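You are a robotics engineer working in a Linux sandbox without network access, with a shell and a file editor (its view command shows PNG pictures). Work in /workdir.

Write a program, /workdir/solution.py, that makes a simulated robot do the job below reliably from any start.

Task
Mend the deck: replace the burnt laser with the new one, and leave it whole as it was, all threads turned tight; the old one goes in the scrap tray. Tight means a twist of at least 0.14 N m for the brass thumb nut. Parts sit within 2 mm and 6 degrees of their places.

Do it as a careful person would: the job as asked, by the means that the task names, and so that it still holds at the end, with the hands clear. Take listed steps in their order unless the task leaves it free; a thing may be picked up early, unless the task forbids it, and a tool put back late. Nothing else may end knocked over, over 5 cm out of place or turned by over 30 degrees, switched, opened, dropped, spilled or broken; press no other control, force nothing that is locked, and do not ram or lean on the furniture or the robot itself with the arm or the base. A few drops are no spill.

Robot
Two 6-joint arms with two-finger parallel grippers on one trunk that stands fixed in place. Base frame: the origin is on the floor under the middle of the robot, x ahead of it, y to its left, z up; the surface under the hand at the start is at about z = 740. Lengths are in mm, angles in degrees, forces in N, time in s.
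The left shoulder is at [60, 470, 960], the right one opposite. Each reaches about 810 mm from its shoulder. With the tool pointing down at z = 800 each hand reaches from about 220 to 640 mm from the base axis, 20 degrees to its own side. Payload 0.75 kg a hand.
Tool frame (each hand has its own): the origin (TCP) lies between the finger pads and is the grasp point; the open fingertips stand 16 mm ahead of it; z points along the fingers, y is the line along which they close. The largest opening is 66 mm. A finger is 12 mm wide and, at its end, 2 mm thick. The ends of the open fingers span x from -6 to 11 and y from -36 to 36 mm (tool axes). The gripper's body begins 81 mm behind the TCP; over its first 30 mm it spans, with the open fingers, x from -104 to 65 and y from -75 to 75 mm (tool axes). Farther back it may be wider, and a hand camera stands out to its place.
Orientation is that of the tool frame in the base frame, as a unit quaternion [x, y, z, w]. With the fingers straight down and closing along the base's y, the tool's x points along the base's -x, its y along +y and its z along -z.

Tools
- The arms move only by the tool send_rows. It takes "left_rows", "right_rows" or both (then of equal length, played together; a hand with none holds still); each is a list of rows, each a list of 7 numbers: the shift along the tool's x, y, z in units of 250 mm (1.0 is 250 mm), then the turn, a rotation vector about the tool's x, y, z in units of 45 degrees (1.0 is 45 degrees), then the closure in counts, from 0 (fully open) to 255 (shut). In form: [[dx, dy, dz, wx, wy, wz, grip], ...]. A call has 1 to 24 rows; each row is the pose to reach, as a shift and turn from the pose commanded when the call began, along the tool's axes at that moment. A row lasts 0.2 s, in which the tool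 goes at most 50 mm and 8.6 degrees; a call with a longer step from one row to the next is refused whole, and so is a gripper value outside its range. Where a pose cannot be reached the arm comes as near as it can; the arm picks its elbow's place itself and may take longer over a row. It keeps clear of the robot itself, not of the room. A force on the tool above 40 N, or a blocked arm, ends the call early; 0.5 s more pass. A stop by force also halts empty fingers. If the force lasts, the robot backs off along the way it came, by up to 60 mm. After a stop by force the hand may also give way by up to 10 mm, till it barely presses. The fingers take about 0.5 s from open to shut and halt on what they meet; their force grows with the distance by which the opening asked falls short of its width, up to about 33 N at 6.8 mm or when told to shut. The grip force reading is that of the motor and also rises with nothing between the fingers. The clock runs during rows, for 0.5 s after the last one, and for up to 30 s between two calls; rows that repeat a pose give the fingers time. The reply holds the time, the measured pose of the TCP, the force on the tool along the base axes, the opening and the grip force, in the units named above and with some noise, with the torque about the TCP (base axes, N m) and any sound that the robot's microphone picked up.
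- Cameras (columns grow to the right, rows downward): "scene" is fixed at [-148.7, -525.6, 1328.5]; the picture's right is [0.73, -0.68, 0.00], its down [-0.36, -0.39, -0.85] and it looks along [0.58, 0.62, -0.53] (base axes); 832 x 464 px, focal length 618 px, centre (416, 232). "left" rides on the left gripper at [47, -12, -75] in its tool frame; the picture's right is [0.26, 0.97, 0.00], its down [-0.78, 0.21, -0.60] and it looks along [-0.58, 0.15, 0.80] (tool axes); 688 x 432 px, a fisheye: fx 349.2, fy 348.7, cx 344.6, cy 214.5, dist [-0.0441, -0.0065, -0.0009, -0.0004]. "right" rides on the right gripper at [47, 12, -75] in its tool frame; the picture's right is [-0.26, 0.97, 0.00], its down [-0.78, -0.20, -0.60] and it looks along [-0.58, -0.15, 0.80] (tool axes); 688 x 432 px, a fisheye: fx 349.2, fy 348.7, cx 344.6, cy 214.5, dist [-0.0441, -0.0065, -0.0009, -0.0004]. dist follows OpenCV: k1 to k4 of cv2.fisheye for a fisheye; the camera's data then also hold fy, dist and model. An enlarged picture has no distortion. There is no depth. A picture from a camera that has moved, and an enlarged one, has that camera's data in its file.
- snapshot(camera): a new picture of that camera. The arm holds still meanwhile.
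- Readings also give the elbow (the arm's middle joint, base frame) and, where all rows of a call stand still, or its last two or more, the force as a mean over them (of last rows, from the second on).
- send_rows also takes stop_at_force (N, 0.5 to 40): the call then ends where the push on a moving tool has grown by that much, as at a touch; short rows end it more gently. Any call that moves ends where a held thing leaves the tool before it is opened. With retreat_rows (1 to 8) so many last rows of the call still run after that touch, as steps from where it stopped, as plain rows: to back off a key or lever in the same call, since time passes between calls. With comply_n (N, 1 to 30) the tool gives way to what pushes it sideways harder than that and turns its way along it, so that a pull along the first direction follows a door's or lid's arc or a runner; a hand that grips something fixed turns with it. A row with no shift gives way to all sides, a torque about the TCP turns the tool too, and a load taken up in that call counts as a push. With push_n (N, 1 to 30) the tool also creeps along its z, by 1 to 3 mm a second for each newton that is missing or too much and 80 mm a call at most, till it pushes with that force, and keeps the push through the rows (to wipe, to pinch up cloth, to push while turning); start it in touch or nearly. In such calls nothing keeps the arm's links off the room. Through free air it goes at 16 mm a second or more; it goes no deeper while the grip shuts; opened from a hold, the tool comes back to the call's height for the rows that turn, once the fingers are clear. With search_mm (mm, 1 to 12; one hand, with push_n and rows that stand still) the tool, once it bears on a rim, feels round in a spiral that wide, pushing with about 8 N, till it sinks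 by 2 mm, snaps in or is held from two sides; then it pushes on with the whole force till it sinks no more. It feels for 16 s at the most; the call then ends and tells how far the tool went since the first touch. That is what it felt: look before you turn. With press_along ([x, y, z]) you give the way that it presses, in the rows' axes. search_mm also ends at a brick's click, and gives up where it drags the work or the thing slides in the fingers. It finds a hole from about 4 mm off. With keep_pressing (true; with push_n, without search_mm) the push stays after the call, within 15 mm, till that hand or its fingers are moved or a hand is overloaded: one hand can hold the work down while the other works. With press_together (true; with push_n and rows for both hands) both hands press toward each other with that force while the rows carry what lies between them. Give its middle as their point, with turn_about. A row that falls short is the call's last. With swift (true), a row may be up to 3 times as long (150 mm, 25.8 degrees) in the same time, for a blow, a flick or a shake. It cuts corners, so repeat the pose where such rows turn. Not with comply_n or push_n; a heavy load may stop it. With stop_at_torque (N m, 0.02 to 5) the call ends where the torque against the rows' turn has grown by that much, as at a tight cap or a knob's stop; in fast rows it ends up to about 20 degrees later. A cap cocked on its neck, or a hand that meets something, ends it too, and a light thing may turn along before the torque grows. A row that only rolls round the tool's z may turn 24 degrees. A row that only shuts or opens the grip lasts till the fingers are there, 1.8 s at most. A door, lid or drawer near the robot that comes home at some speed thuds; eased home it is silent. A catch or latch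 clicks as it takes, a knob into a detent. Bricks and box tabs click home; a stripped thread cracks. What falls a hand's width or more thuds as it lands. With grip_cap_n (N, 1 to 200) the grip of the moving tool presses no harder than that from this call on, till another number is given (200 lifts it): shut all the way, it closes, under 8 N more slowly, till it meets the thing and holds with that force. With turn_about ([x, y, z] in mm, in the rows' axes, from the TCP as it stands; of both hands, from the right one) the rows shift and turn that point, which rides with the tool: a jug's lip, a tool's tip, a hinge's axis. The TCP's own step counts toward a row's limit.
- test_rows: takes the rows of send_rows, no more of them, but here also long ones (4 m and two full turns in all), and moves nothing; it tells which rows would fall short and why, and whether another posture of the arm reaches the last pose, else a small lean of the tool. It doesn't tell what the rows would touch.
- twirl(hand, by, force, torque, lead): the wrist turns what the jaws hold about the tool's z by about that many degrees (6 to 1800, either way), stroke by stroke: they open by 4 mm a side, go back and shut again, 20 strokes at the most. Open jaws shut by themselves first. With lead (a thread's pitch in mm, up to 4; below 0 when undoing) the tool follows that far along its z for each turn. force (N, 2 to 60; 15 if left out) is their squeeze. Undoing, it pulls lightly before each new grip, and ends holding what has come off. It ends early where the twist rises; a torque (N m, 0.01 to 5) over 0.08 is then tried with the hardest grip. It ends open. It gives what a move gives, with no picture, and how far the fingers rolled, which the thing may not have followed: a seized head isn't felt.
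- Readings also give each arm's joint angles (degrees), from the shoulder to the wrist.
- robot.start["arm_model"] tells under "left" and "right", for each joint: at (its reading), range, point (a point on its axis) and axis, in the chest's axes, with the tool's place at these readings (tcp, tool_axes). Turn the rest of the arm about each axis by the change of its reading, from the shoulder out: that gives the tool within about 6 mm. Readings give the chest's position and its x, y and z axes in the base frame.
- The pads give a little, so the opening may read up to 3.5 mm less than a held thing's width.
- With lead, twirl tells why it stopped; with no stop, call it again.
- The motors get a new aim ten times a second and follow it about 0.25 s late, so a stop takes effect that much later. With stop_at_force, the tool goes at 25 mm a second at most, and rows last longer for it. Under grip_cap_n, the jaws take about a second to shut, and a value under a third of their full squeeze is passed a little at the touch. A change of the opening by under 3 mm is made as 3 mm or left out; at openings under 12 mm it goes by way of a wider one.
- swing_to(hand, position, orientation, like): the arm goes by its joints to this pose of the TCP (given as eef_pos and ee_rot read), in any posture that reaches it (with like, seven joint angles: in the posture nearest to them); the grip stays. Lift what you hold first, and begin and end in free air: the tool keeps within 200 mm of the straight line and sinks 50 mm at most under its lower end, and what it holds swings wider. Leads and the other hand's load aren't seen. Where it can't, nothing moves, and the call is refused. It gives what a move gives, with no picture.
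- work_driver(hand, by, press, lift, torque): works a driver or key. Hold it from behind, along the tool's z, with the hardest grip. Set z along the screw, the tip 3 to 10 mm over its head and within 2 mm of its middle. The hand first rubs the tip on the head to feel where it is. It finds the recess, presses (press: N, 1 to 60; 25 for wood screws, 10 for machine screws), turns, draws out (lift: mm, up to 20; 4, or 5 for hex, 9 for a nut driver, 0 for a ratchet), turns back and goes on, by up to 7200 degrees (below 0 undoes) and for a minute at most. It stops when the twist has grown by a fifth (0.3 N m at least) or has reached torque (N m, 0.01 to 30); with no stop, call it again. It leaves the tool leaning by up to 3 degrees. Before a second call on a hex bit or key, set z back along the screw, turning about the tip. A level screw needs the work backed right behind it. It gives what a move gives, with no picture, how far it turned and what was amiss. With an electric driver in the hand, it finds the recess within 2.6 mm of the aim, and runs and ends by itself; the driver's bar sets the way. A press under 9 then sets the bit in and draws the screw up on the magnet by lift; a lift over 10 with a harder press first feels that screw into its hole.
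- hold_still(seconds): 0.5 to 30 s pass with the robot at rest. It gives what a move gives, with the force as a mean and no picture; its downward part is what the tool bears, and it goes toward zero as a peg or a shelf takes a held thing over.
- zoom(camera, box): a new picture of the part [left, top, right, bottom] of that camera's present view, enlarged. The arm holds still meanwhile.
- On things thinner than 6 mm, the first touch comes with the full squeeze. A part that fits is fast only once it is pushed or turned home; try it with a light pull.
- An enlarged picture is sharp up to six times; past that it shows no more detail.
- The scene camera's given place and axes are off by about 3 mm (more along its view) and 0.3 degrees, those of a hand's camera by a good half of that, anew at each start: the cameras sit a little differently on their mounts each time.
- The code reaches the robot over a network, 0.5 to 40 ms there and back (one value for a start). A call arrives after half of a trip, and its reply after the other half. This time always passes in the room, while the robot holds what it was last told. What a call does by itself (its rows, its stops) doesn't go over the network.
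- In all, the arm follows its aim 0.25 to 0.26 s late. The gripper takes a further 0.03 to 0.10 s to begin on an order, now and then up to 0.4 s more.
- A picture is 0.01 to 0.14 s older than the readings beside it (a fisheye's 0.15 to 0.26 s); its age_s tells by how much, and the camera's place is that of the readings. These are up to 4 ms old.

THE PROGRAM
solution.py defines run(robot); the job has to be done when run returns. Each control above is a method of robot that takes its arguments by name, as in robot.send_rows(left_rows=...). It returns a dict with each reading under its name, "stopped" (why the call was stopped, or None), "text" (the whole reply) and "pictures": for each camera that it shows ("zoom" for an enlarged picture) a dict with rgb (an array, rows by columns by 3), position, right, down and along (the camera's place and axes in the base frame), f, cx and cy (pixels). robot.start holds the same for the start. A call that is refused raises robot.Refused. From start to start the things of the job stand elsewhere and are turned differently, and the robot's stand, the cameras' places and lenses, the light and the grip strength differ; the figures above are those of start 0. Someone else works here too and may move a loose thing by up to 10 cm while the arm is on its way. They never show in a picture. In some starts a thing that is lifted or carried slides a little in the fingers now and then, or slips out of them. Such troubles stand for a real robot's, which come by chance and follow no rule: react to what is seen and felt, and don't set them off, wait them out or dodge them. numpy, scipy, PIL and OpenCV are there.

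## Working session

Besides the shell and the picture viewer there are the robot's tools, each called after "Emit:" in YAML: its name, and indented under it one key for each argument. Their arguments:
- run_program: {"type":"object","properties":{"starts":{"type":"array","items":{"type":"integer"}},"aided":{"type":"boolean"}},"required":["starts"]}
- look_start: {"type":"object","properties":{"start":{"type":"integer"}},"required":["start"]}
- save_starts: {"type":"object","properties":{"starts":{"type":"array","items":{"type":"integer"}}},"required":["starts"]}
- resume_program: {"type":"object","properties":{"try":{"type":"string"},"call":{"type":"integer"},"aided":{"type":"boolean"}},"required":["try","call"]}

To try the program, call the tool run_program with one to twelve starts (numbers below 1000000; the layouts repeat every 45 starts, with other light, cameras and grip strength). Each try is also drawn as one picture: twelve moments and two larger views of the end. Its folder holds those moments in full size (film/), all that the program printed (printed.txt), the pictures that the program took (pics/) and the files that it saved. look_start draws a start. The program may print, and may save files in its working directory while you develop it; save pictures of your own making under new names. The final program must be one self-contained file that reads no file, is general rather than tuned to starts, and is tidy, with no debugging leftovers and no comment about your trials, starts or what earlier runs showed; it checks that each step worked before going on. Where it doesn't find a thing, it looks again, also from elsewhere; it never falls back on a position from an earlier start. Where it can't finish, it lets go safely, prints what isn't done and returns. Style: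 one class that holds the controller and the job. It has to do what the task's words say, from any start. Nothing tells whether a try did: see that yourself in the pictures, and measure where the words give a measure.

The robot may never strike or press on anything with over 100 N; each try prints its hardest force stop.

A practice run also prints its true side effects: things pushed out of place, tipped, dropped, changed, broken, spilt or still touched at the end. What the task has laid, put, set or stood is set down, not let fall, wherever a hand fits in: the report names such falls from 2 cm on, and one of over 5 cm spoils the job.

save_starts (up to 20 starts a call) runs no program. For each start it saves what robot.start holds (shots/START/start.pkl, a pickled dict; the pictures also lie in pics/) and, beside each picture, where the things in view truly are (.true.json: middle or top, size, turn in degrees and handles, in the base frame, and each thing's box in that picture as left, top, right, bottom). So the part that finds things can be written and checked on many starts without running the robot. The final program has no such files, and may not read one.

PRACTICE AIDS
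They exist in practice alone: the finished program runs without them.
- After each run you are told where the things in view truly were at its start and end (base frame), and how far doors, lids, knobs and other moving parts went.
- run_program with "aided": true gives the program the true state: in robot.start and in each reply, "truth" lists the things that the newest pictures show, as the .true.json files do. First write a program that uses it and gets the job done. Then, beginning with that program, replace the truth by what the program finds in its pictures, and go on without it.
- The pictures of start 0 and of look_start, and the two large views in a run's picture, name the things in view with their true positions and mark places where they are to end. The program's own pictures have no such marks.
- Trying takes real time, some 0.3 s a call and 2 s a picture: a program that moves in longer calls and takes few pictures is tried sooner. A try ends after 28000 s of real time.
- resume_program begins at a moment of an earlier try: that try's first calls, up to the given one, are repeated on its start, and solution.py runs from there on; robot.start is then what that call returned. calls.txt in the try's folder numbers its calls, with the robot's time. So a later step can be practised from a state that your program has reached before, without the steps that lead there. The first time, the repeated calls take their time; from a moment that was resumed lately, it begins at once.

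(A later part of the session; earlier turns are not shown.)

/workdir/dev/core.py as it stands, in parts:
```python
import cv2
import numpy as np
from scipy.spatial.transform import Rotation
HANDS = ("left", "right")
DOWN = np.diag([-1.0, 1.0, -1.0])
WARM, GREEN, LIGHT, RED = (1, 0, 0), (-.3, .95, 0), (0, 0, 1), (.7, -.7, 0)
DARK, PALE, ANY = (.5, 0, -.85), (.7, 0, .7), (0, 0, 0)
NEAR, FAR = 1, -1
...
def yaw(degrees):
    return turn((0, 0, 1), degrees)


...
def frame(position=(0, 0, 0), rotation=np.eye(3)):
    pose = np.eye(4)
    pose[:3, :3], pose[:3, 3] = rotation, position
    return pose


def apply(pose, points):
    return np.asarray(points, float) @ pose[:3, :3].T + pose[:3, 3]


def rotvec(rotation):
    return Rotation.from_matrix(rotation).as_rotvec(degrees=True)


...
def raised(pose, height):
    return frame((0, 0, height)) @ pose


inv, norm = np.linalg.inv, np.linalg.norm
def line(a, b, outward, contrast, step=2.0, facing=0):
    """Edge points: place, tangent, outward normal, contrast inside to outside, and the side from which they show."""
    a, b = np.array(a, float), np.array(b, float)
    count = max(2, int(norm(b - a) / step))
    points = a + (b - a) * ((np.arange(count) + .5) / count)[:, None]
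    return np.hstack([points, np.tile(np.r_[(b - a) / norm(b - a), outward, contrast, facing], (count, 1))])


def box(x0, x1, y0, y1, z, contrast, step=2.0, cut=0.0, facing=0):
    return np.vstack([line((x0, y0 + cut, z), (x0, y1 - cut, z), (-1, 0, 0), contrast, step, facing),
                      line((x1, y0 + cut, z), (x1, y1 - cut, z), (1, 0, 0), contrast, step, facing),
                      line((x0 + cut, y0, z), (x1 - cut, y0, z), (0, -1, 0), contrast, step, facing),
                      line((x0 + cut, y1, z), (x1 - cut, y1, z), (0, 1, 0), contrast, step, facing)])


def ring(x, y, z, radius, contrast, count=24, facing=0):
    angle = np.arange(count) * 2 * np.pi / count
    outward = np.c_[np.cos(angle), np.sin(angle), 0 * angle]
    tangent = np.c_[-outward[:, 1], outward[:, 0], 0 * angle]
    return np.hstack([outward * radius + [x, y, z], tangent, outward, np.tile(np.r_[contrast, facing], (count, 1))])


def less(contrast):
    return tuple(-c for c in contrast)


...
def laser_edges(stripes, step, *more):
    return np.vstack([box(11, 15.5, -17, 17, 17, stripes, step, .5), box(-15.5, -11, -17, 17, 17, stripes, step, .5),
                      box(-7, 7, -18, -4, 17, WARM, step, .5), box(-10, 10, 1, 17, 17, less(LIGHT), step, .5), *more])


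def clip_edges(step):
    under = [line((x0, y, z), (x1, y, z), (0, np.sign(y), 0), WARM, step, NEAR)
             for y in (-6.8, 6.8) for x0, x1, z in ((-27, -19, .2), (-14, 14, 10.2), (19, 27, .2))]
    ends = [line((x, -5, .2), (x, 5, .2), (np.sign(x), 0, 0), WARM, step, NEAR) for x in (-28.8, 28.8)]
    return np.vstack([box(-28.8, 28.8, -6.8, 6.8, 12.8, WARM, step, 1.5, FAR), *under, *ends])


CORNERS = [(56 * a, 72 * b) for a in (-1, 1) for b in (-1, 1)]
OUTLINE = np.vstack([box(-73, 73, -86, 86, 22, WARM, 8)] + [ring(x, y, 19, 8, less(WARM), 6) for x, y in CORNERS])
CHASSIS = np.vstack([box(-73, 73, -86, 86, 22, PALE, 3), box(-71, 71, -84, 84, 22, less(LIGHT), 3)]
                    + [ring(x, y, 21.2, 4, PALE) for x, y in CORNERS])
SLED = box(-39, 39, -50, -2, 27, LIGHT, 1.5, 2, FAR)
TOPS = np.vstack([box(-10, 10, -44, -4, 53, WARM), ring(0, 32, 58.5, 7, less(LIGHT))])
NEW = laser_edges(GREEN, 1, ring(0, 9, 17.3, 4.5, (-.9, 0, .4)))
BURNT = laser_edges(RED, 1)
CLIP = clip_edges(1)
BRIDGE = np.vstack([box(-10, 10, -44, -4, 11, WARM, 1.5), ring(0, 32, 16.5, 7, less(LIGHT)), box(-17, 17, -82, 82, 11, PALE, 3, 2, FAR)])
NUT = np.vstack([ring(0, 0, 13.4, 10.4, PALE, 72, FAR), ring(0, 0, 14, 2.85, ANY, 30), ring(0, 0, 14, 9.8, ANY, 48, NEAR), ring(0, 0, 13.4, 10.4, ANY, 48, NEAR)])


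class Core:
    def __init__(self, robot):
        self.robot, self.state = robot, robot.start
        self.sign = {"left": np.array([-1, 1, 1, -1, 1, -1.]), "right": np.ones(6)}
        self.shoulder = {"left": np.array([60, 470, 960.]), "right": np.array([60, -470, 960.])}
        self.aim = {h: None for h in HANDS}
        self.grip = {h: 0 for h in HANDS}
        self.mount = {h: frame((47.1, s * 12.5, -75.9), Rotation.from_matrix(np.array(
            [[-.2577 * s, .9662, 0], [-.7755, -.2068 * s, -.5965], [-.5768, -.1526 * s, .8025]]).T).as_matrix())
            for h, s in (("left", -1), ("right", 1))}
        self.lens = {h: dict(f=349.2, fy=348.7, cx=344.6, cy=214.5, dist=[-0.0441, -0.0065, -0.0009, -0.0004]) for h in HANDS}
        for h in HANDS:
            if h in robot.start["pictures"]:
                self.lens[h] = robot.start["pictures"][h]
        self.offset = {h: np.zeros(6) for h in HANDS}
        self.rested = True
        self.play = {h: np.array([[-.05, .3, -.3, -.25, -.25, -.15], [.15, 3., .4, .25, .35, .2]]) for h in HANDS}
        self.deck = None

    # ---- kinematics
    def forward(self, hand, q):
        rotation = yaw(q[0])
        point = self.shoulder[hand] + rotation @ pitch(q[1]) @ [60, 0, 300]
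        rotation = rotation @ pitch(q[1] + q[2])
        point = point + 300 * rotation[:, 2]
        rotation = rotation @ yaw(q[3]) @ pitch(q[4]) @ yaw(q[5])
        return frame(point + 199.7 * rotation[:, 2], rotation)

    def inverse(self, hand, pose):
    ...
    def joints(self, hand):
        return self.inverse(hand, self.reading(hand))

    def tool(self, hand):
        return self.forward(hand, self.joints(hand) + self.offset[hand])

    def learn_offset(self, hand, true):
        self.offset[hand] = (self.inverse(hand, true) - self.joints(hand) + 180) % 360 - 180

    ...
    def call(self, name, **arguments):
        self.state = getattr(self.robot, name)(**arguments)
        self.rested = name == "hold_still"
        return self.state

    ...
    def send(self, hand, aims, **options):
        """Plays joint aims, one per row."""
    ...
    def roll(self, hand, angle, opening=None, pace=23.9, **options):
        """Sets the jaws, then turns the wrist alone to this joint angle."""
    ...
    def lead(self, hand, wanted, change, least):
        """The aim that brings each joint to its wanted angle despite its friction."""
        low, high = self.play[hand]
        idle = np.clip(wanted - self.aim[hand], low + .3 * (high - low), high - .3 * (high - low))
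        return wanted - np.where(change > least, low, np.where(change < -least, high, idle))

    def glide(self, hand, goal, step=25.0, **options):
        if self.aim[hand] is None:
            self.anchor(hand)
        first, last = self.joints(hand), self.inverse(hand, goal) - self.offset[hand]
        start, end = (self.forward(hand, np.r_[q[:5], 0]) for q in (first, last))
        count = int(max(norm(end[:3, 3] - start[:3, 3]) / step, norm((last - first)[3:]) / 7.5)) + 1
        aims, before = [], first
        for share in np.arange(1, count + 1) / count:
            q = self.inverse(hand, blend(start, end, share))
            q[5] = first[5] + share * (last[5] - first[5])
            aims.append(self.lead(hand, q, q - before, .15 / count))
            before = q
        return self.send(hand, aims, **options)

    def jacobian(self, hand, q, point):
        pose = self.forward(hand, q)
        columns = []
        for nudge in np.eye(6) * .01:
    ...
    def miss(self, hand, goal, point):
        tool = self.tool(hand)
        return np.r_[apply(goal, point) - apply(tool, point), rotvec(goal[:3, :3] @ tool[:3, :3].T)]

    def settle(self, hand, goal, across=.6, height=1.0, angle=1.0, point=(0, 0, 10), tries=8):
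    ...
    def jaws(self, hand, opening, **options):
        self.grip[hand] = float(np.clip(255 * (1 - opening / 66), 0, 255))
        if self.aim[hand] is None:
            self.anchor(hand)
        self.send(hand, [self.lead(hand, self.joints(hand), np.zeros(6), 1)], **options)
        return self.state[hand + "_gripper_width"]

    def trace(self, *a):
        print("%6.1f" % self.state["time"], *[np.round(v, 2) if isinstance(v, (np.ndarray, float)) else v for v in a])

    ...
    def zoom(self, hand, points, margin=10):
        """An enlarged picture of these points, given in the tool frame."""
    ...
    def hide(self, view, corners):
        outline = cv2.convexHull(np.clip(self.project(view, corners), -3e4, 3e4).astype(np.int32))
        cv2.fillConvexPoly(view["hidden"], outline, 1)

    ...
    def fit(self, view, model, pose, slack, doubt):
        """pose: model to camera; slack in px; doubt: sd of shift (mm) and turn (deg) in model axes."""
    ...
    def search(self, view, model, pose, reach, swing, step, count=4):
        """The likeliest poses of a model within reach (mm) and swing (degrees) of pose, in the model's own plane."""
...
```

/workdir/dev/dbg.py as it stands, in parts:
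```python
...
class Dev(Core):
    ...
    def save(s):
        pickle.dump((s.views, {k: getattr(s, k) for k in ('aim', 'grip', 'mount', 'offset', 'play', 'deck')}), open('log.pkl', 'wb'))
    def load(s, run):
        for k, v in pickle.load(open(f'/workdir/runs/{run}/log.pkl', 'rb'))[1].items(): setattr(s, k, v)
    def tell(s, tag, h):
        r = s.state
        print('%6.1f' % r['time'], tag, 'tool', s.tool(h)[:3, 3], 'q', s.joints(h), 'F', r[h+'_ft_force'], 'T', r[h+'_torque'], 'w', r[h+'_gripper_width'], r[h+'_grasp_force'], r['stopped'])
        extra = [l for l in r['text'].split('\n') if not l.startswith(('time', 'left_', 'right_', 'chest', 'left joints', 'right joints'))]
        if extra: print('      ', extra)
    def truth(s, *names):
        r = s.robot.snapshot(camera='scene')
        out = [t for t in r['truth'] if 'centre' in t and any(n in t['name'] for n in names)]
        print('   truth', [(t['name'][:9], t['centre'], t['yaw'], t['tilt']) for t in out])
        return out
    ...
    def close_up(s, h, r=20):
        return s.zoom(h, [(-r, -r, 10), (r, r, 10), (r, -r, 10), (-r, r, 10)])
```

View /workdir/pics/m.png

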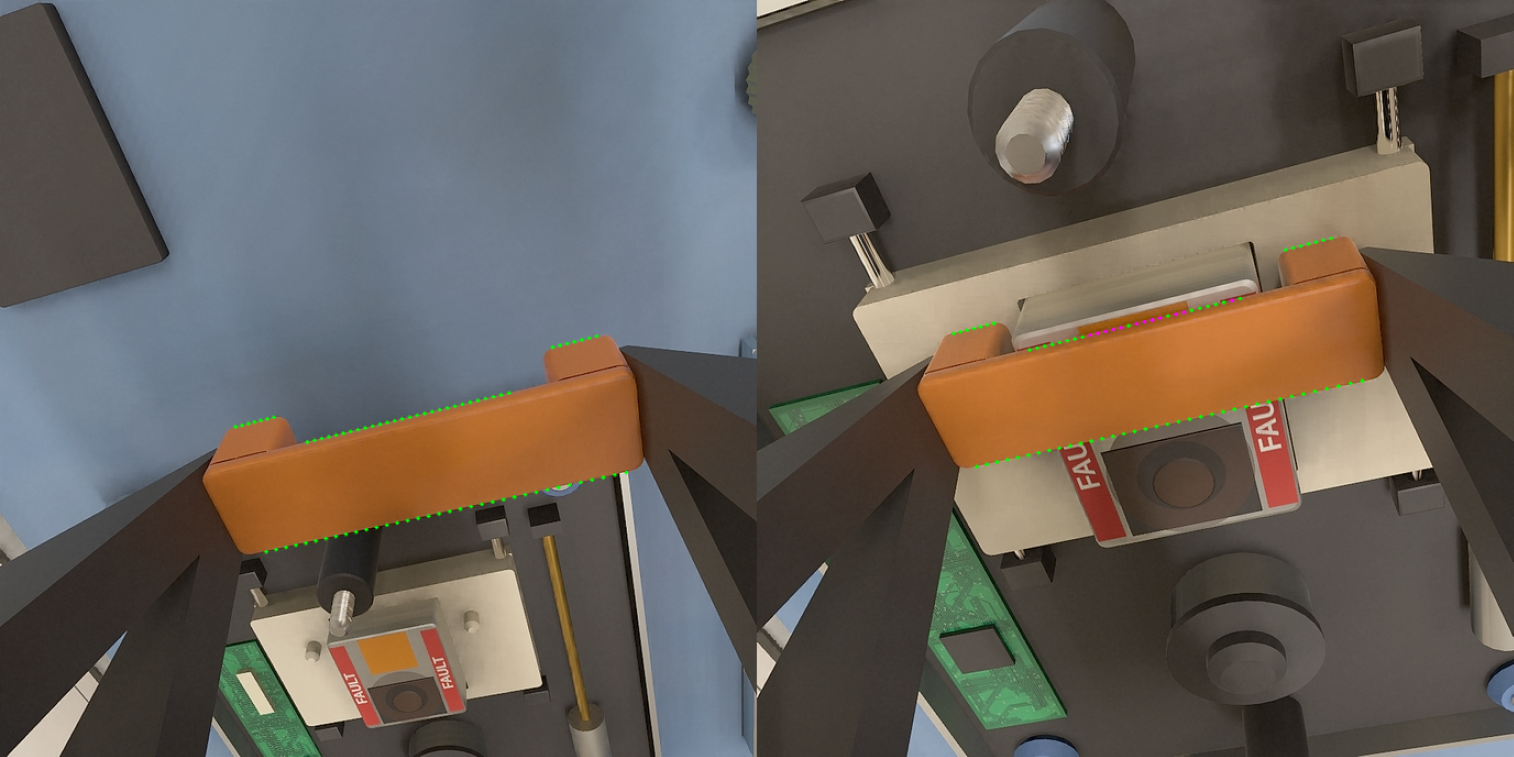

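```bash
cd /workdir/dev && python3 - <<'E'
s=open('core.py').read()
s=s.replace("import cv2\n","from types import SimpleNamespace\n\nimport cv2\n",1)
a=s.index('def clip_edges'); b=s.index('CORNERS =')
s=s[:a]+'''def clip_edges(step):
    sides = [line((x0, y, z), (x1, y, z), (0, np.sign(y), 0), WARM, step, facing) for y in (-7, 7) for x0, x1, z, facing
             in ((-27, -19, 0, NEAR), (-14, 14, 10.7, NEAR), (19, 27, 0, NEAR), (-27, 27, 13, FAR))]
    ends = [line((x, -5.5, z), (x, 5.5, z), (np.sign(x), 0, 0), WARM, step / 3, facing)
            for x in (-29, 29) for z, facing in ((0, NEAR), (13, FAR))]
    return np.vstack(sides + ends)


def corners(half, top, bottom=0.0):
    return np.array([(x * half[0], y * half[1], z) for x in (-1, 1) for y in (-1, 1) for z in (bottom, top)])


def part(name, edges, rough, step, half, top, grip, seat, entry, doubt):
    return SimpleNamespace(name=name, edges=edges, rough=rough, step=step, half=half, top=top, grip=grip, seat=frame(seat),
                           entry=entry, doubt=doubt, pose=None, seated=True)


'''+s[b:]
a=s.index('NEW = '); b=s.index('class Core')
s=s[:a]+'''DECK = np.vstack([CHASSIS, SLED])


def bridge_edges(step):
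    return np.vstack([box(-10, 10, -44, -4, 11, WARM, step), ring(0, 32, 16.5, 7, less(LIGHT), int(36 / step)),
                      box(-17, 17, -82, 82, 11, PALE, 2 * step, 2, FAR)])


def parts():
    nut = np.vstack([ring(0, 0, 13.4, 10.4, PALE, 72, FAR), ring(0, 0, 14, 2.85, ANY, 30),
                     ring(0, 0, 14, 9.8, ANY, 48, NEAR), ring(0, 0, 13.4, 10.4, ANY, 48, NEAR)])
    nuts = [part(name + " nut", nut, ring(0, 0, 13.4, 10.4, WARM), 1.5, (11, 11), 14, (0, 0, 19.5), (0, y, 53), 9, (3, 3, 3, .5, .5, .01))
            for name, y in (("right", -70), ("left", 70))]
    bridge = part("bridge", bridge_edges(1.5), bridge_edges(4), 2.5, (17, 82), 16.5, (2.5, 2, 18), (0, 0, 42), 12, (4, 4, 4, 3, 3, 3))
    clip = part("clip", clip_edges(1), clip_edges(4), 2, (29, 7), 13, (2.5, 0, 19), (0, -36, 27), 7, (3, 3, 3, 1.5, 1.5, 4))
    lens = (-.9, 0, .4)
    burnt = part("burnt laser", laser_edges(RED, 1), laser_edges(RED, 4), 1.8, (16, 19), 17, (2.5, 1, 25.5), (0, -26, 20), 7, (4, 4, 4, 5, 5, 5))
    new = part("new laser", laser_edges(GREEN, 1, ring(0, 9, 17.3, 4.5, lens)), laser_edges(GREEN, 4, ring(0, 9, 17.3, 4.5, lens, 8)),
               1.8, (16, 19), 17, (2.5, 1, 25.5), (0, -26, 20), 7, (4, 4, 4, 5, 5, 5))
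    new.seated = False
    return nuts, bridge, clip, burnt, new


'''+s[b:]
s=s.replace('''        self.deck = None
''','''        self.deck = None
        self.nuts, self.bridge, self.clip, self.burnt, self.new = parts()
        self.parts = [*self.nuts, self.bridge, self.clip, self.burnt, self.new]
        self.held = {h: None for h in HANDS}
        self.hold = {h: None for h in HANDS}
''')
s=s.replace('''            aims.append(self.lead(hand, q, q - before, .15 / count))
            before = q
        return self.send(hand, aims, **options)''','''            aims.append(self.lead(hand, q, q - before, .15 / count))
            before = q
        return self.send(hand, aims + self.easing(hand, aims[-1], last) * ease, **options)

    def easing(self, hand, aim, reached):
        """Rows that wait for the arm, then take the strain off the shoulder so that it does not creep on."""
        return [aim, np.r_[aim[0], reached[1] - self.play[hand][:, 1].mean(), aim[2:]]]''')
s=s.replace("def glide(self, hand, goal, step=25.0, **options)","def glide(self, hand, goal, step=25.0, ease=False, **options)")
s+='''
    def look(self, hand, points, margin=8):
        return self.zoom(hand, apply(inv(self.tool(hand)), points), margin)

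    def place_of(self, thing):
        for hand in HANDS:
            if self.held[hand] is thing:
                return self.tool(hand) @ self.hold[hand]
        return self.deck @ thing.seat if thing.seated else thing.pose

    def behind(self, view, things):
        view = dict(view, hidden=view["hidden"].copy())
        for thing in things:
            self.hide(view, apply(inv(view["pose"]) @ self.place_of(thing), corners(np.add(thing.half, 1), thing.top)))
        return view

    def see_deck(self, hand, reach=8):
        """Fits the deck in a picture and learns from it where the hand truly is."""
        view = self.look(hand, apply(self.deck, corners((73, 86), 22, 22)), 8 + reach / 2)
        clear = self.behind(view, [p for p in self.parts if p is self.held[hand] or p.seated and p is self.bridge])
        guess = inv(view["pose"]) @ self.deck
        wide = reach > 8
        starts = [pose for pose, _ in self.search(clear, OUTLINE, guess, reach, 8 if wide else 3, 4, 3)] + [guess]
        pose, score = max((self.fit(clear, DECK, start, 14, (10, 10, 10, 4, 4, 4) if wide else (5, 5, 5, 1, 1, 2)) for start in starts),
                          key=lambda result: result[1])
        true, before = self.deck @ inv(pose) @ inv(self.mount[hand]), self.tool(hand)
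        self.trace("deck", hand, score, true[:3, 3] - before[:3, 3], rotvec(true[:3, :3] @ before[:3, :3].T))
        if score < .45:
            return None
        self.learn_offset(hand, true)
        view["pose"] = self.deck @ inv(pose)
        return view

    def detect(self, view, thing, guess, reach, swing):
        start = inv(view["pose"]) @ guess
        starts = [pose for pose, _ in self.search(view, thing.rough, start, reach, swing * (thing not in self.nuts), thing.step)]
        slack = max(3.0, .7 * thing.step * view["f"] / norm(start[:3, 3]))
        pose, score = max((self.fit(view, thing.edges, start, slack, thing.doubt) for start in starts + [start]), key=lambda result: result[1])
        pose = view["pose"] @ pose
        error = inv(guess) @ pose
        self.trace("see", thing.name, score, error[:3, 3], rotvec(error[:3, :3]))
        return pose if score > .45 else None

    def see(self, hand, thing, reach=8, swing=8):
        guess = self.place_of(thing)
        view = self.look(hand, apply(guess, corners(np.add(thing.half, reach), thing.top)))
        if thing is self.held[hand]:
            view["hidden"][:] = 0
        pose = self.detect(view, thing, guess, reach, swing)
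        if pose is not None:
            thing.pose = pose
            if thing is self.held[hand]:
                self.hold[hand] = inv(self.tool(hand)) @ pose
        return pose

    # ---- handling
    def grasp(self, thing, side):
        """The tool's pose in the frame of a part that it grips."""
        along, y, z = thing.grip
        return frame((0, y, z), yaw(side) @ DOWN) @ frame((-along, 0, 0))

    def over(self, pose, height):
        return raised(pose, self.deck[2, 3] + height - pose[2, 3])

    def pick(self, hand, thing, side):
        grasp = self.grasp(thing, side)
        self.grip[hand] = max(0, 255 * (1 - (2 * thing.half[0] + 11) / 66))
        self.glide(hand, self.over(self.place_of(thing) @ grasp, 100))
        self.see_deck(hand) if thing.seated else self.see(hand, thing, 12)
        self.glide(hand, raised(self.place_of(thing) @ grasp, thing.top - thing.grip[2] + 21), 12)
        self.see_deck(hand) if thing.seated else self.see(hand, thing)
        goal = self.place_of(thing) @ grasp
        self.glide(hand, raised(goal, 1), 5, ease=True)
        self.settle(hand, goal, 1, 1.2, 1.2, tries=4)
        width = self.jaws(hand, 0)
        self.hold[hand] = inv(self.tool(hand)) @ self.place_of(thing)
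        self.held[hand], thing.seated = thing, False
        self.glide(hand, raised(self.tool(hand), 15), 4)
        self.see(hand, thing)
        self.trace("holds", width, self.hold[hand][:3, 3], rotvec((grasp @ self.hold[hand])[:3, :3]))
        self.glide(hand, self.over(self.tool(hand), 100))

    def depth(self, hand):
        """How far the held part is above its seat."""
        thing = self.held[hand]
        return (inv(self.deck @ thing.seat) @ self.place_of(thing))[2, 3]

    def offer(self, hand):
        """Lines the held part up over its seat and lowers it till it has entered."""
        thing = self.held[hand]
        seat = self.deck @ thing.seat @ frame(rotation=yaw(self.spin))

        def goal(height):
            return raised(seat, height) @ inv(self.hold[hand])

        self.glide(hand, self.over(goal(0), 105))
        self.see(hand, thing)
        self.see_deck(hand)
        self.glide(hand, goal(thing.entry + 6), 6, ease=True)
        for _ in range(4):
            self.see_deck(hand)
            entry = self.inverse(hand, goal(thing.entry - 1))
            lever = norm(seat[:2, 3] - self.shoulder[hand][:2])
            hover = self.forward(hand, entry - [0, np.degrees(4.5 / lever), 0, 0, 0, 0])
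            point = self.hold[hand][:3, 3]
            if norm(self.miss(hand, hover, point)[:2]) < .5:
                break
            self.settle(hand, hover, .45, 1.3, .9, point)
        self.trace("hover", self.miss(hand, hover, point))
        for share in (1, 3):
            wanted = self.joints(hand)
            wanted[1] += np.degrees((self.depth(hand) - thing.entry + share) / lever)
            self.send(hand, [self.lead(hand, wanted, np.array([0, 1, 0, 0, 0, 0]), .5)] * 2)
            self.trace("arc", self.miss(hand, goal(0), point))
        return goal
'''
open('core.py','w').write(s)
s=open('dbg.py').read()
s=s.replace("('aim', 'grip', 'mount', 'offset', 'play', 'deck')}","('aim', 'grip', 'mount', 'offset', 'play', 'deck', 'nuts', 'bridge', 'clip', 'burnt', 'new', 'parts', 'held', 'hold')}")
open('dbg.py','w').write(s)
E
sed -i 's/thing not in self.nuts/not thing.name.endswith("nut")/' core.py
cat > e11.py <<'E'
def run(robot):
    d=Dev(robot); d.load('014_start0')
    try:
        for p in d.parts: p.seated=False
        d.new.pose=frame((345,-270,748),yaw(-55)); d.clip.pose=frame((329,-167,748)); d.bridge.pose=frame((239,-47,748))
        d.nuts[0].pose=frame((245,-186,748)); d.nuts[1].pose=frame((244,91,748)); d.burnt.pose=frame((423,-158,748))
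        h='right'; d.spin=0
        for p,n in ((d.new,'new'),(d.clip,'clip'),(d.bridge,'bridge')):
            d.pick(h,p,90); d.truth(n)
            goal=d.offer(h); d.tell('in',h); d.truth(n,'deck')
            d.glide(h,goal(-1.5),2); d.tell('down',h); print(d.depth(h)); d.truth(n,'deck')
            if p is d.clip:
                for f in (4,8,14):
                    d.send(h,[d.aim[h]]*5,push_n=f) if d.aim[h] is not None else d.call('send_rows',right_rows=[[0,0,0,0,0,0,255]]*5,push_n=f)
                    d.tell('push',h); print(d.depth(h)); d.truth(n,'deck')
            d.see_deck(h); d.see(h,p); print(d.depth(h))
            d.jaws(h,min(66,2*p.half[0]+7)); d.held[h]=None; p.seated=True
            d.glide(h,raised(d.tool(h),20),6); d.see_deck(h); d.see(h,p); d.truth(n,'deck')
            d.glide(h,d.over(d.tool(h),100))
    finally: d.save()
E
cd .. && cat dev/core.py dev/dbg.py dev/e11.py > solution.py; tail -1 runs/014_start0/calls.txt
```

```text
340 392.2 s snapshot
```

Emit:
resume_program:
  try: "014_start0"
  call: 340
  aided: true

```text
start 0: the program ran to its end; ended at 511 s after 157 calls; force stops 0; side effects: none; picture: runs/015_start0/film.png
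truly, at the start (base frame, mm): new laser middle [345.0, -270.0, 756.0], turned -145.0 degrees; clamp bridge middle [365.0, -40.0, 798.0], turned -90.0 degrees; laser clip middle [365.0, -76.0, 782.0], turned -90.0 degrees; brass thumb nut middle [365.0, 30.0, 808.0], turned -90.0 degrees; brass thumb nut middle [365.0, -110.0, 808.0], turned -90.0 degrees; burnt laser middle [365.0, -66.0, 776.0], turned -90.0 degrees; scrap tray top [380.0, 175.0, 752.0], turned -90.0 degrees; drive deck chassis middle [365.0, -40.0, 779.0], turned -90.0 degrees; scrap tray middle [380.0, 175.0, 759.0], turned -90.0 degrees; blue job tray middle [325.0, -40.0, 767.0], turned -90.0 degrees; leaflet middle [583.0, -13.0, 873.0], turned -89.0 degrees
truly, at the end (base frame, mm): new laser middle [363.0, -68.0, 776.0], turned -90.0 degrees; clamp bridge middle [363.0, -42.0, 798.0], turned -90.0 degrees; laser clip middle [364.0, -78.0, 783.0], turned -90.0 degrees; brass thumb nut middle [244.0, 91.0, 755.0], turned -63.0 degrees; brass thumb nut middle [245.0, -186.0, 755.0], turned -152.0 degrees; burnt laser middle [423.0, -158.0, 756.0], turned -90.0 degrees; scrap tray top [380.0, 175.0, 752.0], turned -90.0 degrees; drive deck chassis middle [364.0, -41.0, 779.0], turned -90.0 degrees; blue job tray middle [325.0, -40.0, 767.0], turned -90.0 degrees; leaflet middle [583.0, -13.0, 873.0], turned -89.0 degrees; scrap tray middle [380.0, 175.0, 759.0], turned -90.0 degrees
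 w 57.4 33.4 None
0.19860652778811527
   truth [('laser cli', [363.0, -77.0, 782.0], -90.0, 0), ('drive dec', [363.0, -42.0, 779.0], -90.0, 0)]
 473.6 push tool [365.56 -72.77 793.21] q [ 54.07  40.34  80.89  -2.19  56.38 -37.84] F [-8.9, -10.6, 18.7] T [-0.49, 0.31, 0.03] w 57.4 32.6 None
0.09558764580685875
   truth [('laser cli', [363.0, -77.0, 782.0], -90.0, 0), ('drive dec', [364.0, -42.0, 778.0], -90.0, 0)]
 474.7 deck right 0.71 [-0.64 -0.06  0.98] [-0.   -0.06 -0.13]
 474.7 see clip 0.72 [-0.   -0.07 -0.06] [-0.12 -0.1  -0.12]
1.012014107381333
 478.9 deck right 0.73 [ 0.35  0.02 -1.39] [0.07 0.01 0.06]
 478.9 see clip 0.77 [ 0.04 -0.27  0.94] [-0.35 -0.16 -0.09]
   truth [('laser cli', [364.0, -78.0, 783.0], -90.0, 0), ('drive dec', [364.0, -41.0, 779.0], -90.0, 0)]
 482.8 see bridge 0.82 [ 1.16  5.12 -0.14] [ 0.28 -0.8   0.  ]
 485.6 see bridge 0.81 [-0.25  0.11 -0.68] [-0.25  0.24 -0.03]
 487.4 settle right 0 [-0.4   0.31  0.12 -0.03 -0.04  0.28]
 491.0 see bridge 0.8 [1.36 0.26 0.67] [ 0.18 -0.16  0.03]
 491.0 holds 33.4 [ 4.78 -0.1  17.8 ] [-0.16  0.15  0.33]
   truth [('clamp bri', [238.0, -50.0, 836.0], -90.0, 1)]
 495.1 see bridge 0.73 [0.73 0.76 0.15] [-0.06 -0.11  0.  ]
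 495.1 deck right 0.8 [0.03 0.45 0.39] [ 0.01  0.09 -0.03]
 498.1 deck right 0.82 [-0.09 -0.16  0.13] [-0.08  0.03  0.05]
 500.4 settle right 3 [-0.   -0.21  0.9   0.05 -0.07 -0.03]
 501.4 deck right 0.82 [-0.12  0.21 -0.07] [ 0.1  -0.06 -0.03]
 501.4 hover [ 0.01 -0.45  0.68 -0.05 -0.01  0.01]
 502.4 arc [ 0.2  -0.43 -7.79 -0.05 -0.14  0.02]
 503.3 arc [ 0.93  0.73 -5.23  0.2  -0.22  0.03]
 503.3 in tool [364.02 -35.96 813.09] q [ 56.44  43.71  70.12  -1.83  63.57 -35.14] F [-7.7, -11.3, 1.4] T [0.34, -0.26, -0.03] w 33.4 33.1 None
   truth [('clamp bri', [363.0, -42.0, 804.0], -90.0, 1), ('drive dec', [364.0, -42.0, 779.0], -90.0, 0)]
 504.7 down tool [364.36 -35.48 807.42] q [ 56.41  44.24  70.28  -1.74  62.74 -35.19] F [-2.6, -3.4, 10.3] T [-0.29, 0.13, -0.06] w 33.4 32.9 None
-0.4487723912485535
   truth [('clamp bri', [363.0, -42.0, 798.0], -90.0, 0), ('drive dec', [364.0, -42.0, 779.0], -90.0, 0)]
 505.8 deck right 0.82 [ 0.01 -0.25  0.55] [-0.08 -0.13  0.07]
 505.8 see bridge 0.74 [0.   0.04 0.01] [ 0.22 -0.04 -0.01]
0.21726548737251505
 509.6 deck right 0.82 [ 0.13  0.12 -0.7 ] [ 0.11  0.07 -0.11]
 509.6 see bridge 0.72 [-0.44 -0.44  0.18] [ 0.05 -0.31  0.03]
   truth [('clamp bri', [363.0, -42.0, 798.0], -90.0, 0), ('drive dec', [364.0, -41.0, 779.0], -90.0, 0)]
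```

```bash
cd /workdir; head -c -1900 runs/015_start0/printed.txt | cut -c1-190
```

```text
 394.5 see new laser 0.82 [-0.55  2.57  1.8 ] [ 0.79 -0.04 -0.02]
 397.3 see new laser 0.8 [-0.31  0.23 -1.4 ] [0.06 0.05 0.03]
 400.4 settle right 2 [-0.63  0.07 -0.99 -0.25  0.25  0.23]
 403.6 see new laser 0.8 [ 0.18 -1.08 -0.17] [-0.24 -0.02 -0.03]
 403.6 holds 30.8 [ 3.9  -0.13 26.6 ] [-0.37 -0.16  0.3 ]
   truth [('new laser', [346.0, -269.0, 831.0], -145.0, 1)]
 408.4 see new laser 0.79 [ 0.35  1.08 -0.1 ] [0.01 0.14 0.03]
 408.4 deck right 0.78 [ 0.12 -0.   -0.5 ] [ 0.07 -0.04  0.18]
 411.9 deck right 0.76 [-0.15  0.17  0.51] [-0.    0.06 -0.08]
 417.9 settle right 8 [ 0.27  0.55  0.45  0.1   0.47 -0.02]
 418.9 deck right 0.78 [ 0.09 -0.11  0.08] [0.02 0.03 0.03]
 424.9 settle right 8 [-0.32  1.   -1.04  0.16  0.52 -0.05]
 425.9 deck right 0.77 [-0.2  -0.14 -0.27] [-0.01 -0.11 -0.08]
 429.7 settle right 5 [0.1  0.4  0.09 0.02 0.8  0.11]
 430.7 deck right 0.77 [-0.06  0.18 -0.1 ] [-0.05  0.02 -0.03]
 430.7 hover [ 0.38  0.13 -0.63  0.07  0.77  0.14]
 431.7 arc [ 0.7   0.25 -5.7   0.15  0.75  0.23]
 432.6 arc [ 0.44  0.33 -4.08  0.24  0.84  0.24]
 432.6 in tool [364.12 -62.5  798.68] q [ 55.07  40.5   79.31  -2.7   56.86 -35.87] F [-1.6, -2.3, 5.4] T [-0.29, 0.27, -0.01] w 30.8 32.8 None
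   truth [('new laser', [363.0, -68.0, 781.0], -91.0, 1), ('drive dec', [364.0, -42.0, 779.0], -90.0, 0)]
 433.8 down tool [364.56 -62.45 794.14] q [ 54.81  41.23  78.89  -2.05  56.91 -36.79] F [-4.3, -6.1, 5.1] T [-0.21, 0.1, -0.01] w 30.8 33.0 None
-0.46824988989988015
   truth [('new laser', [363.0, -68.0, 777.0], -90.0, 1), ('drive dec', [363.0, -42.0, 779.0], -90.0, 0)]
 434.9 deck right 0.77 [-0.05  0.1   0.8 ] [-0.    0.03  0.06]
 434.9 see new laser 0.79 [-0.01 -0.02  0.02] [-0.03  0.01 -0.06]
0.2563880380765795
 438.7 deck right 0.76 [ 0.15 -0.01 -0.72] [ 0.05 -0.02  0.02]
 438.7 see new laser 0.81 [-0.43  0.11 -0.26] [0.79 0.27 0.15]
   truth [('new laser', [363.0, -68.0, 776.0], -90.0, 0), ('drive dec', [363.0, -42.0, 779.0], -90.0, 0)]
 442.4 see clip 0.88 [0.74 3.23 1.59] [-0.71 -0.44  0.06]
 445.2 see clip 0.87 [ 0.08  0.04 -1.8 ] [ 0.19  0.41 -0.07]
 448.4 settle right 2 [ 0.44 -0.22  0.04 -0.14 -0.06 -0.36]
 452.1 see clip 0.81 [ 0.19 -0.27  1.78] [ 0.   -0.38  0.01]
 452.1 holds 57.4 [ 3.03 -0.14 18.01] [ 0.03 -0.44 -0.19]
   truth [('laser cli', [328.0, -168.0, 839.0], -90.0, 1)]
 455.6 see clip 0.77 [ 0.78  1.23 -0.12] [0.39 0.26 0.17]
 455.6 deck right 0.77 [ 0.   -0.   -0.33] [-0.12 -0.06 -0.12]
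 459.4 deck right 0.72 [ 0.08 -0.02  0.64] [ 0.01 -0.02  0.02]
 464.8 settle right 7 [-0.21 -0.17 -0.7   0.09  0.5  -0.06]
 465.8 deck right 0.72 [ 0.05 -0.01 -0.13] [-0.01  0.02  0.11]
 465.8 hover [-0.35 -0.05 -0.26  0.11  0.48 -0.  ]
 466.8 arc [-0.23  0.25 -5.35  0.26  0.39  0.01]
 467.7 arc [ 0.3   0.57 -3.86  0.35  0.31  0.01]
 467.7 in tool [364.45 -73.47 796.95] q [ 54.26  39.85  81.01  -2.58  56.92 -37.21] F [-5.2, -7.8, 3.9] T [0.31, -0.19, -0.03] w 57.4 33.2 None
   truth [('laser cli', [363.0, -78.0, 786.0], -90.0, 1), ('drive dec', [363.0, -42.0, 779.0], -90.0, 0)]
 468.9 down tool [364.56 -73.16 793.73] q [ 54.18  40.21  81.03  -2.31  56.5  -37.58] F [-4.6, -6.0, 7.4] T [-0.39, 0.19, 0.03] w 57.4 33.1 None
0.6251324530393276
   truth [('laser cli', [363.0, -78.0, 783.0], -90.0, 0), ('drive dec', [363.0, -42.0, 779.0], -90.0, 0)]
 470.5 push tool [364.76 -72.97 793.62] q [ 54.17  40.26  80.94  -2.31  56.53 -37.59] F [-4.9, -6.0, 8.8] T [-0.39, 0.19, 0.0] w 57.4 33.5 None
0.5223485926424019
   truth [('laser cli', [363.0, -78.0, 782.0], -90.0, 0), ('drive dec', [363.0, -42.0, 779.0], -90.0, 0)]
 472.0 push tool [365.07 -72.76 793.31] q [ 54.12  40.28  80.98  -2.19  56.35 -37.79] F [-6.7, -9.5, 12.4] T [-0.37, 0.24, -0.01] w 57.4 33.4 None
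0.19860652778811527
   truth [('laser cli', [363.0, -77.0, 782.0], -90.0, 0), ('drive dec', [363.0, -42.0, 779.0], -90.0, 0)]
 473.6 push tool [365.56 -72.77 793.21] q [ 54.07  40.34  80.89  -2.19  56.38 -37.84] F [-8.9, -10.6, 18.7] T [-0.49, 0.31, 0.03] w 57.4 32.6 None
0.09558764580685875
   truth [('laser cli', [363.0, -77.0, 782.0], -90.0, 0), ('drive dec', [364.0, -42.0, 778.0], -90.0, 0)]
 474.7 deck right 0.71 [-0.64 -0.06  0.98] [-0.   -0.06 -0.13]
 474.7 see clip 0.72 [-0.   -0.07 -0.06] [-0.12 -0.1  -0.12]
1.012014107381333
 478.9 deck right 0.73 [ 0.35  0.02 -1.39
```

```bash
cd /workdir/dev && grep -E " 47[2-4]\." ../runs/015_start0/calls.txt; cat > e12.py <<'E'
def run(robot):
    d=Dev(robot); d.load('015_start0')
    def heading(h):
        R=d.tool(h)[:3,:3]; return np.degrees(np.arctan2(-R[1,0],-R[0,0]))
    try:
        h='right'; d.spin=0; d.aim[h]=None; d.bridge.seated=False; d.bridge.pose=frame((239,-47,748)); d.grip[h]=255
        for f in (18,22,26,30):
            d.call('send_rows',right_rows=[[0,0,0,0,0,0,255]]*7,push_n=f)
            d.tell('push',h); d.truth('clip')
            if 'heard' in d.state['text']: break
        d.jaws(h,66); d.glide(h,raised(d.tool(h),20),6); d.see_deck(h); d.see(h,d.clip); d.glide(h,d.over(d.tool(h),100))
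        p=d.bridge; d.pick(h,p,90); goal=d.offer(h); d.glide(h,goal(-1.5),2); d.jaws(h,44); d.held[h]=None; p.seated=True
        d.glide(h,d.over(d.tool(h),100),12)
        p=d.nuts[0]; d.pick(h,p,90); goal=d.offer(h); d.tell('in',h); d.truth('nut')
        d.glide(h,goal(4),2); d.tell('down',h); d.see_deck(h); d.see(h,p); print(d.depth(h)); d.truth('nut')
        d.roll(h,-168); d.tell('back',h); print(d.depth(h))
        for k in range(9):
            ok=d.roll(h,168,0,stop_at_torque=.1); d.tell('fwd',h); t=d.truth('nut','deck')
            if not ok: break
            d.roll(h,-168,30); d.see_deck(h)
            d.settle(h,d.deck@frame((0,-70,53+19.5+max(0,4.5-.93*k)),yaw(heading(h))@DOWN),across=1,height=1.5,angle=1.5,tries=3)
    finally: d.save()
E
cd .. && cat dev/core.py dev/dbg.py dev/e12.py > solution.py
```

```text
443 472.0 s send_rows
444 472.1 s snapshot
445 473.6 s send_rows
446 473.6 s snapshot
447 474.7 s hold_still
448 474.7 s zoom
449 474.8 s zoom
```

Emit:
resume_program:
  try: "015_start0"
  call: 446
  aided: true

```text
start 0: the program ran to its end; ended at 637 s after 140 calls; force stops 0; side effects: none; picture: runs/016_start0/film.png
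truly, at the start (base frame, mm): new laser middle [345.0, -270.0, 756.0], turned -145.0 degrees; clamp bridge middle [365.0, -40.0, 798.0], turned -90.0 degrees; laser clip middle [365.0, -76.0, 782.0], turned -90.0 degrees; brass thumb nut middle [365.0, 30.0, 808.0], turned -90.0 degrees; brass thumb nut middle [365.0, -110.0, 808.0], turned -90.0 degrees; burnt laser middle [365.0, -66.0, 776.0], turned -90.0 degrees; scrap tray top [380.0, 175.0, 752.0], turned -90.0 degrees; drive deck chassis middle [365.0, -40.0, 779.0], turned -90.0 degrees; scrap tray middle [380.0, 175.0, 759.0], turned -90.0 degrees; blue job tray middle [325.0, -40.0, 767.0], turned -90.0 degrees; leaflet middle [583.0, -13.0, 873.0], turned -89.0 degrees
truly, at the end (base frame, mm): new laser middle [336.0, -91.0, 776.0], turned -86.0 degrees; clamp bridge middle [334.0, -65.0, 798.0], turned -86.0 degrees; laser clip middle [336.0, -102.0, 781.0], turned -86.0 degrees; brass thumb nut middle [244.0, 91.0, 755.0], turned -63.0 degrees; brass thumb nut middle [338.0, -136.0, 811.0], turned 150.0 degrees; burnt laser middle [423.0, -165.0, 756.0], turned -86.0 degrees; scrap tray top [380.0, 175.0, 751.0], turned -90.0 degrees; drive deck chassis middle [334.0, -66.0, 779.0], turned -86.0 degrees; blue job tray middle [325.0, -40.0, 767.0], turned -90.0 degrees; leaflet middle [583.0, -13.0, 873.0], turned -89.0 degrees; scrap tray middle [380.0, 175.0, 758.0], turned -90.0 degrees
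0.71  821.67] q [ 51.42  32.55  89.26  -2.38  55.98 167.62] F [0.3, -2.4, 2.7] T [0.11, 0.0, -0.03] w 0.0 25.4 None
   truth [('brass thu', [244.0, 91.0, 755.0], -63.0, 0), ('brass thu', [338.0, -134.0, 812.0], -151.0, 0), ('drive dec', [335.0, -64.0, 779.0], -87.0, 0)]
 585.5 deck right 0.11 [ 1.72 -0.69 -2.45] [-0.08 -0.03 -0.27]
 585.5 settle right 0 [-0.05  0.39  0.71  0.62 -0.23 -0.  ]
 589.6 fwd tool [ 364.91 -109.67  820.99] q [ 51.42  32.72  89.1   -2.07  55.99 166.98] F [2.2, 1.9, 2.7] T [-0.32, 0.16, 0.04] w 0.0 25.7 None
   truth [('brass thu', [244.0, 91.0, 755.0], -63.0, 0), ('brass thu', [338.0, -134.0, 812.0], 142.0, 0), ('drive dec', [335.0, -64.0, 779.0], -87.0, 0)]
 594.6 deck right 0.1 [ 2.02 -0.97 -0.87] [ 0.29  0.21 -1.28]
 596.2 settle right 2 [-0.33 -0.57  0.53  0.56 -0.01  0.  ]
 600.1 fwd tool [ 365.26 -111.51  818.61] q [ 51.34  33.02  89.08  -2.33  56.15 167.45] F [1.3, 2.7, 3.4] T [-0.28, 0.26, -0.04] w 0.0 25.9 None
   truth [('brass thu', [244.0, 91.0, 755.0], -63.0, 0), ('brass thu', [338.0, -134.0, 811.0], 54.0, 0), ('drive dec', [335.0, -64.0, 779.0], -87.0, 0)]
 605.2 deck right 0.12 [2.03 5.72 2.45] [-0.26  0.03 -3.07]
 606.0 settle right 1 [-0.19  0.01 -0.68  0.6  -0.12  0.1 ]
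 610.4 fwd tool [ 364.61 -110.4   822.18] q [ 51.51  32.47  89.31  -2.38  56.02 167.55] F [6.4, 8.1, -4.8] T [-0.12, 0.12, 0.0] w 0.0 25.7 None
   truth [('brass thu', [244.0, 91.0, 755.0], -63.0, 0), ('brass thu', [338.0, -135.0, 811.0], -65.0, 0), ('drive dec', [335.0, -65.0, 779.0], -87.0, 0)]
 615.4 deck right 0.14 [ 7.01 -2.54  2.52] [-0.17  0.07 -0.1 ]
 617.0 settle right 2 [-0.37 -0.16  0.68  0.54  0.11  0.27]
 620.9 fwd tool [ 364.77 -111.6   817.4 ] q [ 51.38  33.09  89.24  -2.33  55.94 167.57] F [-3.7, -6.6, 1.0] T [0.31, -0.18, -0.01] w 0.0 25.6 None
   truth [('brass thu', [244.0, 91.0, 755.0], -63.0, 0), ('brass thu', [338.0, -135.0, 811.0], -109.0, 0), ('drive dec', [335.0, -65.0, 779.0], -87.0, 0)]
 625.9 deck right 0.1 [ 1.88  0.97 -2.32] [-0.38 -0.11 -1.37]
 626.7 settle right 1 [-0.54  0.07  0.86  0.69  0.04  0.14]
 631.1 fwd tool [ 365.16 -109.13  821.53] q [ 51.55  32.6   89.2   -2.35  55.74 167.58] F [7.1, 9.1, -3.9] T [-0.17, 0.17, -0.04] w 0.0 25.5 None
   truth [('brass thu', [244.0, 91.0, 755.0], -63.0, 0), ('brass thu', [338.0, -136.0, 811.0], 150.0, 0), ('drive dec', [334.0, -66.0, 779.0], -86.0, 0)]
 636.1 deck right 0.12 [ 7.52 -1.8   2.64] [ 0.09  0.11 -1.21]
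 636.9 settle right 1 [-0.07 -0.37  0.28  0.54  0.11 -0.1 ]
```

```bash
cd /workdir; head -c -1900 runs/016_start0/printed.txt | cut -c1-190
```

```text
 475.6 push tool [365.19 -72.06 792.63] q [ 54.11  40.42  80.81  -2.19  56.37 -37.72] F [-5.1, -7.1, 20.6] T [-0.37, 0.27, 0.02] w 57.5 32.8 None
       ['heard: snap']
   truth [('laser cli', [364.0, -77.0, 782.0], -90.0, 0)]
 480.0 deck right 0.73 [-0.01 -0.63 -0.25] [-0.06  0.14  0.04]
 480.0 see clip 0.77 [-0.   -0.02 -0.31] [-0.45 -0.19 -0.08]
 483.9 see bridge 0.82 [ 1.21  4.98 -0.27] [ 0.24 -0.71 -0.07]
 486.8 see bridge 0.81 [-0.48 -0.02 -0.45] [-0.26  0.34  0.03]
 488.6 settle right 0 [ 0.28  0.51  0.52 -0.11 -0.04  0.17]
 492.2 see bridge 0.79 [-0.36  0.22  0.31] [0.08 0.18 0.05]
 492.2 holds 33.4 [ 4.33 -0.06 17.66] [-0.12  0.05  0.05]
 496.2 see bridge 0.69 [ 0.56  0.49 -0.14] [ 0.   -0.06  0.01]
 496.2 deck right 0.8 [0.22 0.45 0.44] [-0.08  0.03 -0.01]
 499.2 deck right 0.82 [-0.51 -0.01  0.02] [ 0.06 -0.05  0.04]
 504.5 settle right 7 [ 0.12  0.42 -0.47  0.15  0.23  0.09]
 505.5 deck right 0.82 [0.   0.07 0.02] [ 0.07 -0.05 -0.08]
 506.4 settle right 1 [-0.    0.32 -0.49  0.08  0.27  0.01]
 507.4 deck right 0.81 [0.2  0.02 0.  ] [-0.07  0.08  0.07]
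 507.4 hover [-0.14  0.12 -1.16 -0.09  0.28 -0.14]
 508.4 arc [ 0.17  0.57 -8.87  0.24  0.15 -0.21]
 509.4 arc [ 0.2   0.44 -8.16  0.16  0.07 -0.04]
 516.7 see right nut 0.75 [0.45 6.47 2.05] [ 0.01 -0.02  0.  ]
 519.5 see right nut 0.73 [ 0.34  0.35 -1.47] [-0.03  0.01  0.  ]
 523.6 settle right 3 [ 0.02  0.39 -0.3   0.25  0.28  0.23]
 527.2 see right nut 0.68 [-0.71  0.24 -0.12] [-0.01  0.05  0.  ]
 527.2 holds 20.8 [ 0.01 -0.01 20.33] [0.15 0.23 0.06]
 531.2 see right nut 0.55 [ 1.01  0.32 -0.36] [-0.04  0.01 -0.  ]
 531.2 deck right 0.78 [ 0.35 -0.99 -0.73] [0.03 0.06 0.06]
 534.0 deck right 0.78 [0.02 0.14 0.25] [ 0.01 -0.04 -0.09]
 537.2 settle right 4 [ 0.16 -0.12  0.53  0.06  0.19 -0.01]
 538.2 deck right 0.78 [-0.06 -0.12 -0.16] [ 0.02 -0.02  0.18]
 538.2 hover [ 0.32  0.08  0.79  0.04  0.21 -0.19]
 539.2 arc [ 0.16  0.18 -6.54  0.1   0.23 -0.34]
 540.2 arc [ 0.44  0.29 -4.72  0.11  0.24 -0.33]
 540.2 in tool [ 364.35 -110.25  826.22] q [ 51.64  31.75  89.64  -2.66  55.85 -40.08] F [2.9, 4.5, 6.7] T [-0.26, 0.4, -0.05] w 20.8 32.5 None
   truth [('brass thu', [244.0, 91.0, 755.0], -63.0, 0), ('brass thu', [363.0, -112.0, 813.0], -151.0, 0)]
 541.0 down tool [ 364.54 -110.31  826.14] q [ 51.52  31.75  89.65  -2.39  55.81 -40.19] F [-10.1, -14.5, 5.4] T [0.11, -0.31, 0.09] w 20.8 33.2 None
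 542.0 deck right 0.79 [0.22 0.23 0.42] [-0.08 -0.12  0.13]
 542.0 see right nut 0.68 [ 0.    0.01 -0.08] [-0.02  0.03  0.  ]
4.977065063295299
   truth [('brass thu', [244.0, 91.0, 755.0], -63.0, 0), ('brass thu', [363.0, -112.0, 813.0], -151.0, 0)]
 544.3 back tool [ 370.98 -110.19  827.11] q [  51.07   31.99   89.08   -2.74   55.5  -166.24] F [4.4, 5.4, 1.6] T [-0.24, 0.26, -0.04] w 0.0 23.5 stopped in row 6 (right hand): the held thi
       ['stopped in row 6 (right hand): the held thing left the tool; the commanded pose is now the measured one']
5.53758777064877
 549.1 fwd tool [ 371.66 -111.3   827.31] q [ 50.96  31.92  89.18  -2.87  55.5  167.94] F [2.9, 1.1, -1.1] T [-0.07, 0.12, -0.02] w 0.0 23.6 None
   truth [('brass thu', [244.0, 91.0, 755.0], -63.0, 0), ('brass thu', [353.0, -116.0, 813.0], -153.0, 0), ('drive dec', [358.0, -46.0, 779.0], -94.0, 0)]
 554.1 deck right 0.34 [15.78 -6.8  -5.11] [0.44 0.25 6.65]
 556.6 settle right 3 [-0.32 -0.47 -0.59  0.31  0.02  0.02]
 560.5 fwd tool [ 364.25 -110.93  823.06] q [ 51.4   32.44  89.17  -2.1   56.47 167.28] F [-2.3, -3.1, 1.3] T [0.17, -0.21, 0.08] w 0.0 25.8 None
   truth [('brass thu', [244.0, 91.0, 755.0], -63.0, 0), ('brass thu', [341.0, -121.0, 813.0], 96.0, 0), ('drive dec', [350.0, -51.0, 779.0], -97.0, 0)]
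 565.5 deck right 0.27 [-9.01  0.71 -6.14] [ 0.05 -0.34 -1.95]
 567.1 settle right 2 [-0.23 -0.23 -0.21  0.42  0.07  0.26]
 571.4 fwd tool [ 364.91 -110.4   822.48] q [ 51.48  32.47  89.24  -2.38  56.08 167.52] F [-1.8, -2.0, 2.8] T [-0.02, -0.1, 0.02] w 0.0 25.9 None
   truth [('brass thu', [244.0, 91.0, 755.0], -63.0, 0), ('brass thu', [339.0, -133.0, 813.0], -54.0, 0), ('drive dec', [336.0, -63.0, 779.0], -88.0, 0)]
 576.4 deck right 0.12 [ 6.94 -2.7   1.54] [-0.02 -0.02  0.26]
 576.4 settle right 0 [-0.47 -0.12  0.85  0.48 -0.16 -0.  ]
 580.5 fwd tool [ 365.3  -110.71  821.67] q [ 51.42  32.55  89.26  -2.38  55.98 167.62] F [0.3, -2.4, 2.7] T [0.11, 0.0, -0.03] w 0.0 25.4 None
   truth [('brass thu', [244.0, 91.0, 755.0], -63.0, 0), ('brass thu', [338.0, -134.0, 812.0], -151.0, 0), ('drive dec', [335.0, -64.0, 779.0], -87.0, 0)]
 585.5 deck right 0.11 [ 1.72 -0.69 -2.45] [-0.08 -0.03 -0.27]
 585.5 settle right 0 [-0.05  0.39  0.71  0.62 -0.23 -0.  ]
 589.6 fwd tool [ 364.91 -109.67  820.99] q [ 51.42  32.72  89.1   -2.07  55.99 166.98] F [2.2, 1.9, 2.7] T [-0.32, 0.16, 0.04] w 0.0 25.7 None
   truth [('brass thu', [244.0, 91.0, 755.0], -63.0, 0), ('bra
```

```bash
cd /workdir/dev && grep -E " 54[0-4]\." ../runs/016_start0/calls.txt; cat > e13.py <<'E'
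def run(robot):
    d=Dev(robot); d.load('016_start0')
    try:
        h='right'; d.grip[h]=255
        for a in (-3,-3,-5,-10,-20,-20):
            d.call('send_rows',right_rows=[[0,0,0,0,0,a/45,255]]); d.tell('back',h); d.truth('thumb'); d.close_up(h)
            if d.state['stopped']: break
    finally: d.save()
E
sed -i "s/out = \[t for t in r\['truth'\] if 'centre' in t and any(n in t\['name'\] for n in names)\]/out = [t for t in r['truth'] if 'centre' in t and any(n in t['name'] for n in names) and not ('thumb' in names and t['centre'][2] < 770)]/" dbg.py
cd .. && cat dev/core.py dev/dbg.py dev/e13.py > solution.py
```

```text
521 540.2 s send_rows
522 540.2 s snapshot
523 541.0 s send_rows
524 542.0 s hold_still
525 542.0 s zoom
526 542.1 s zoom
527 542.2 s snapshot
528 544.3 s send_rows
```

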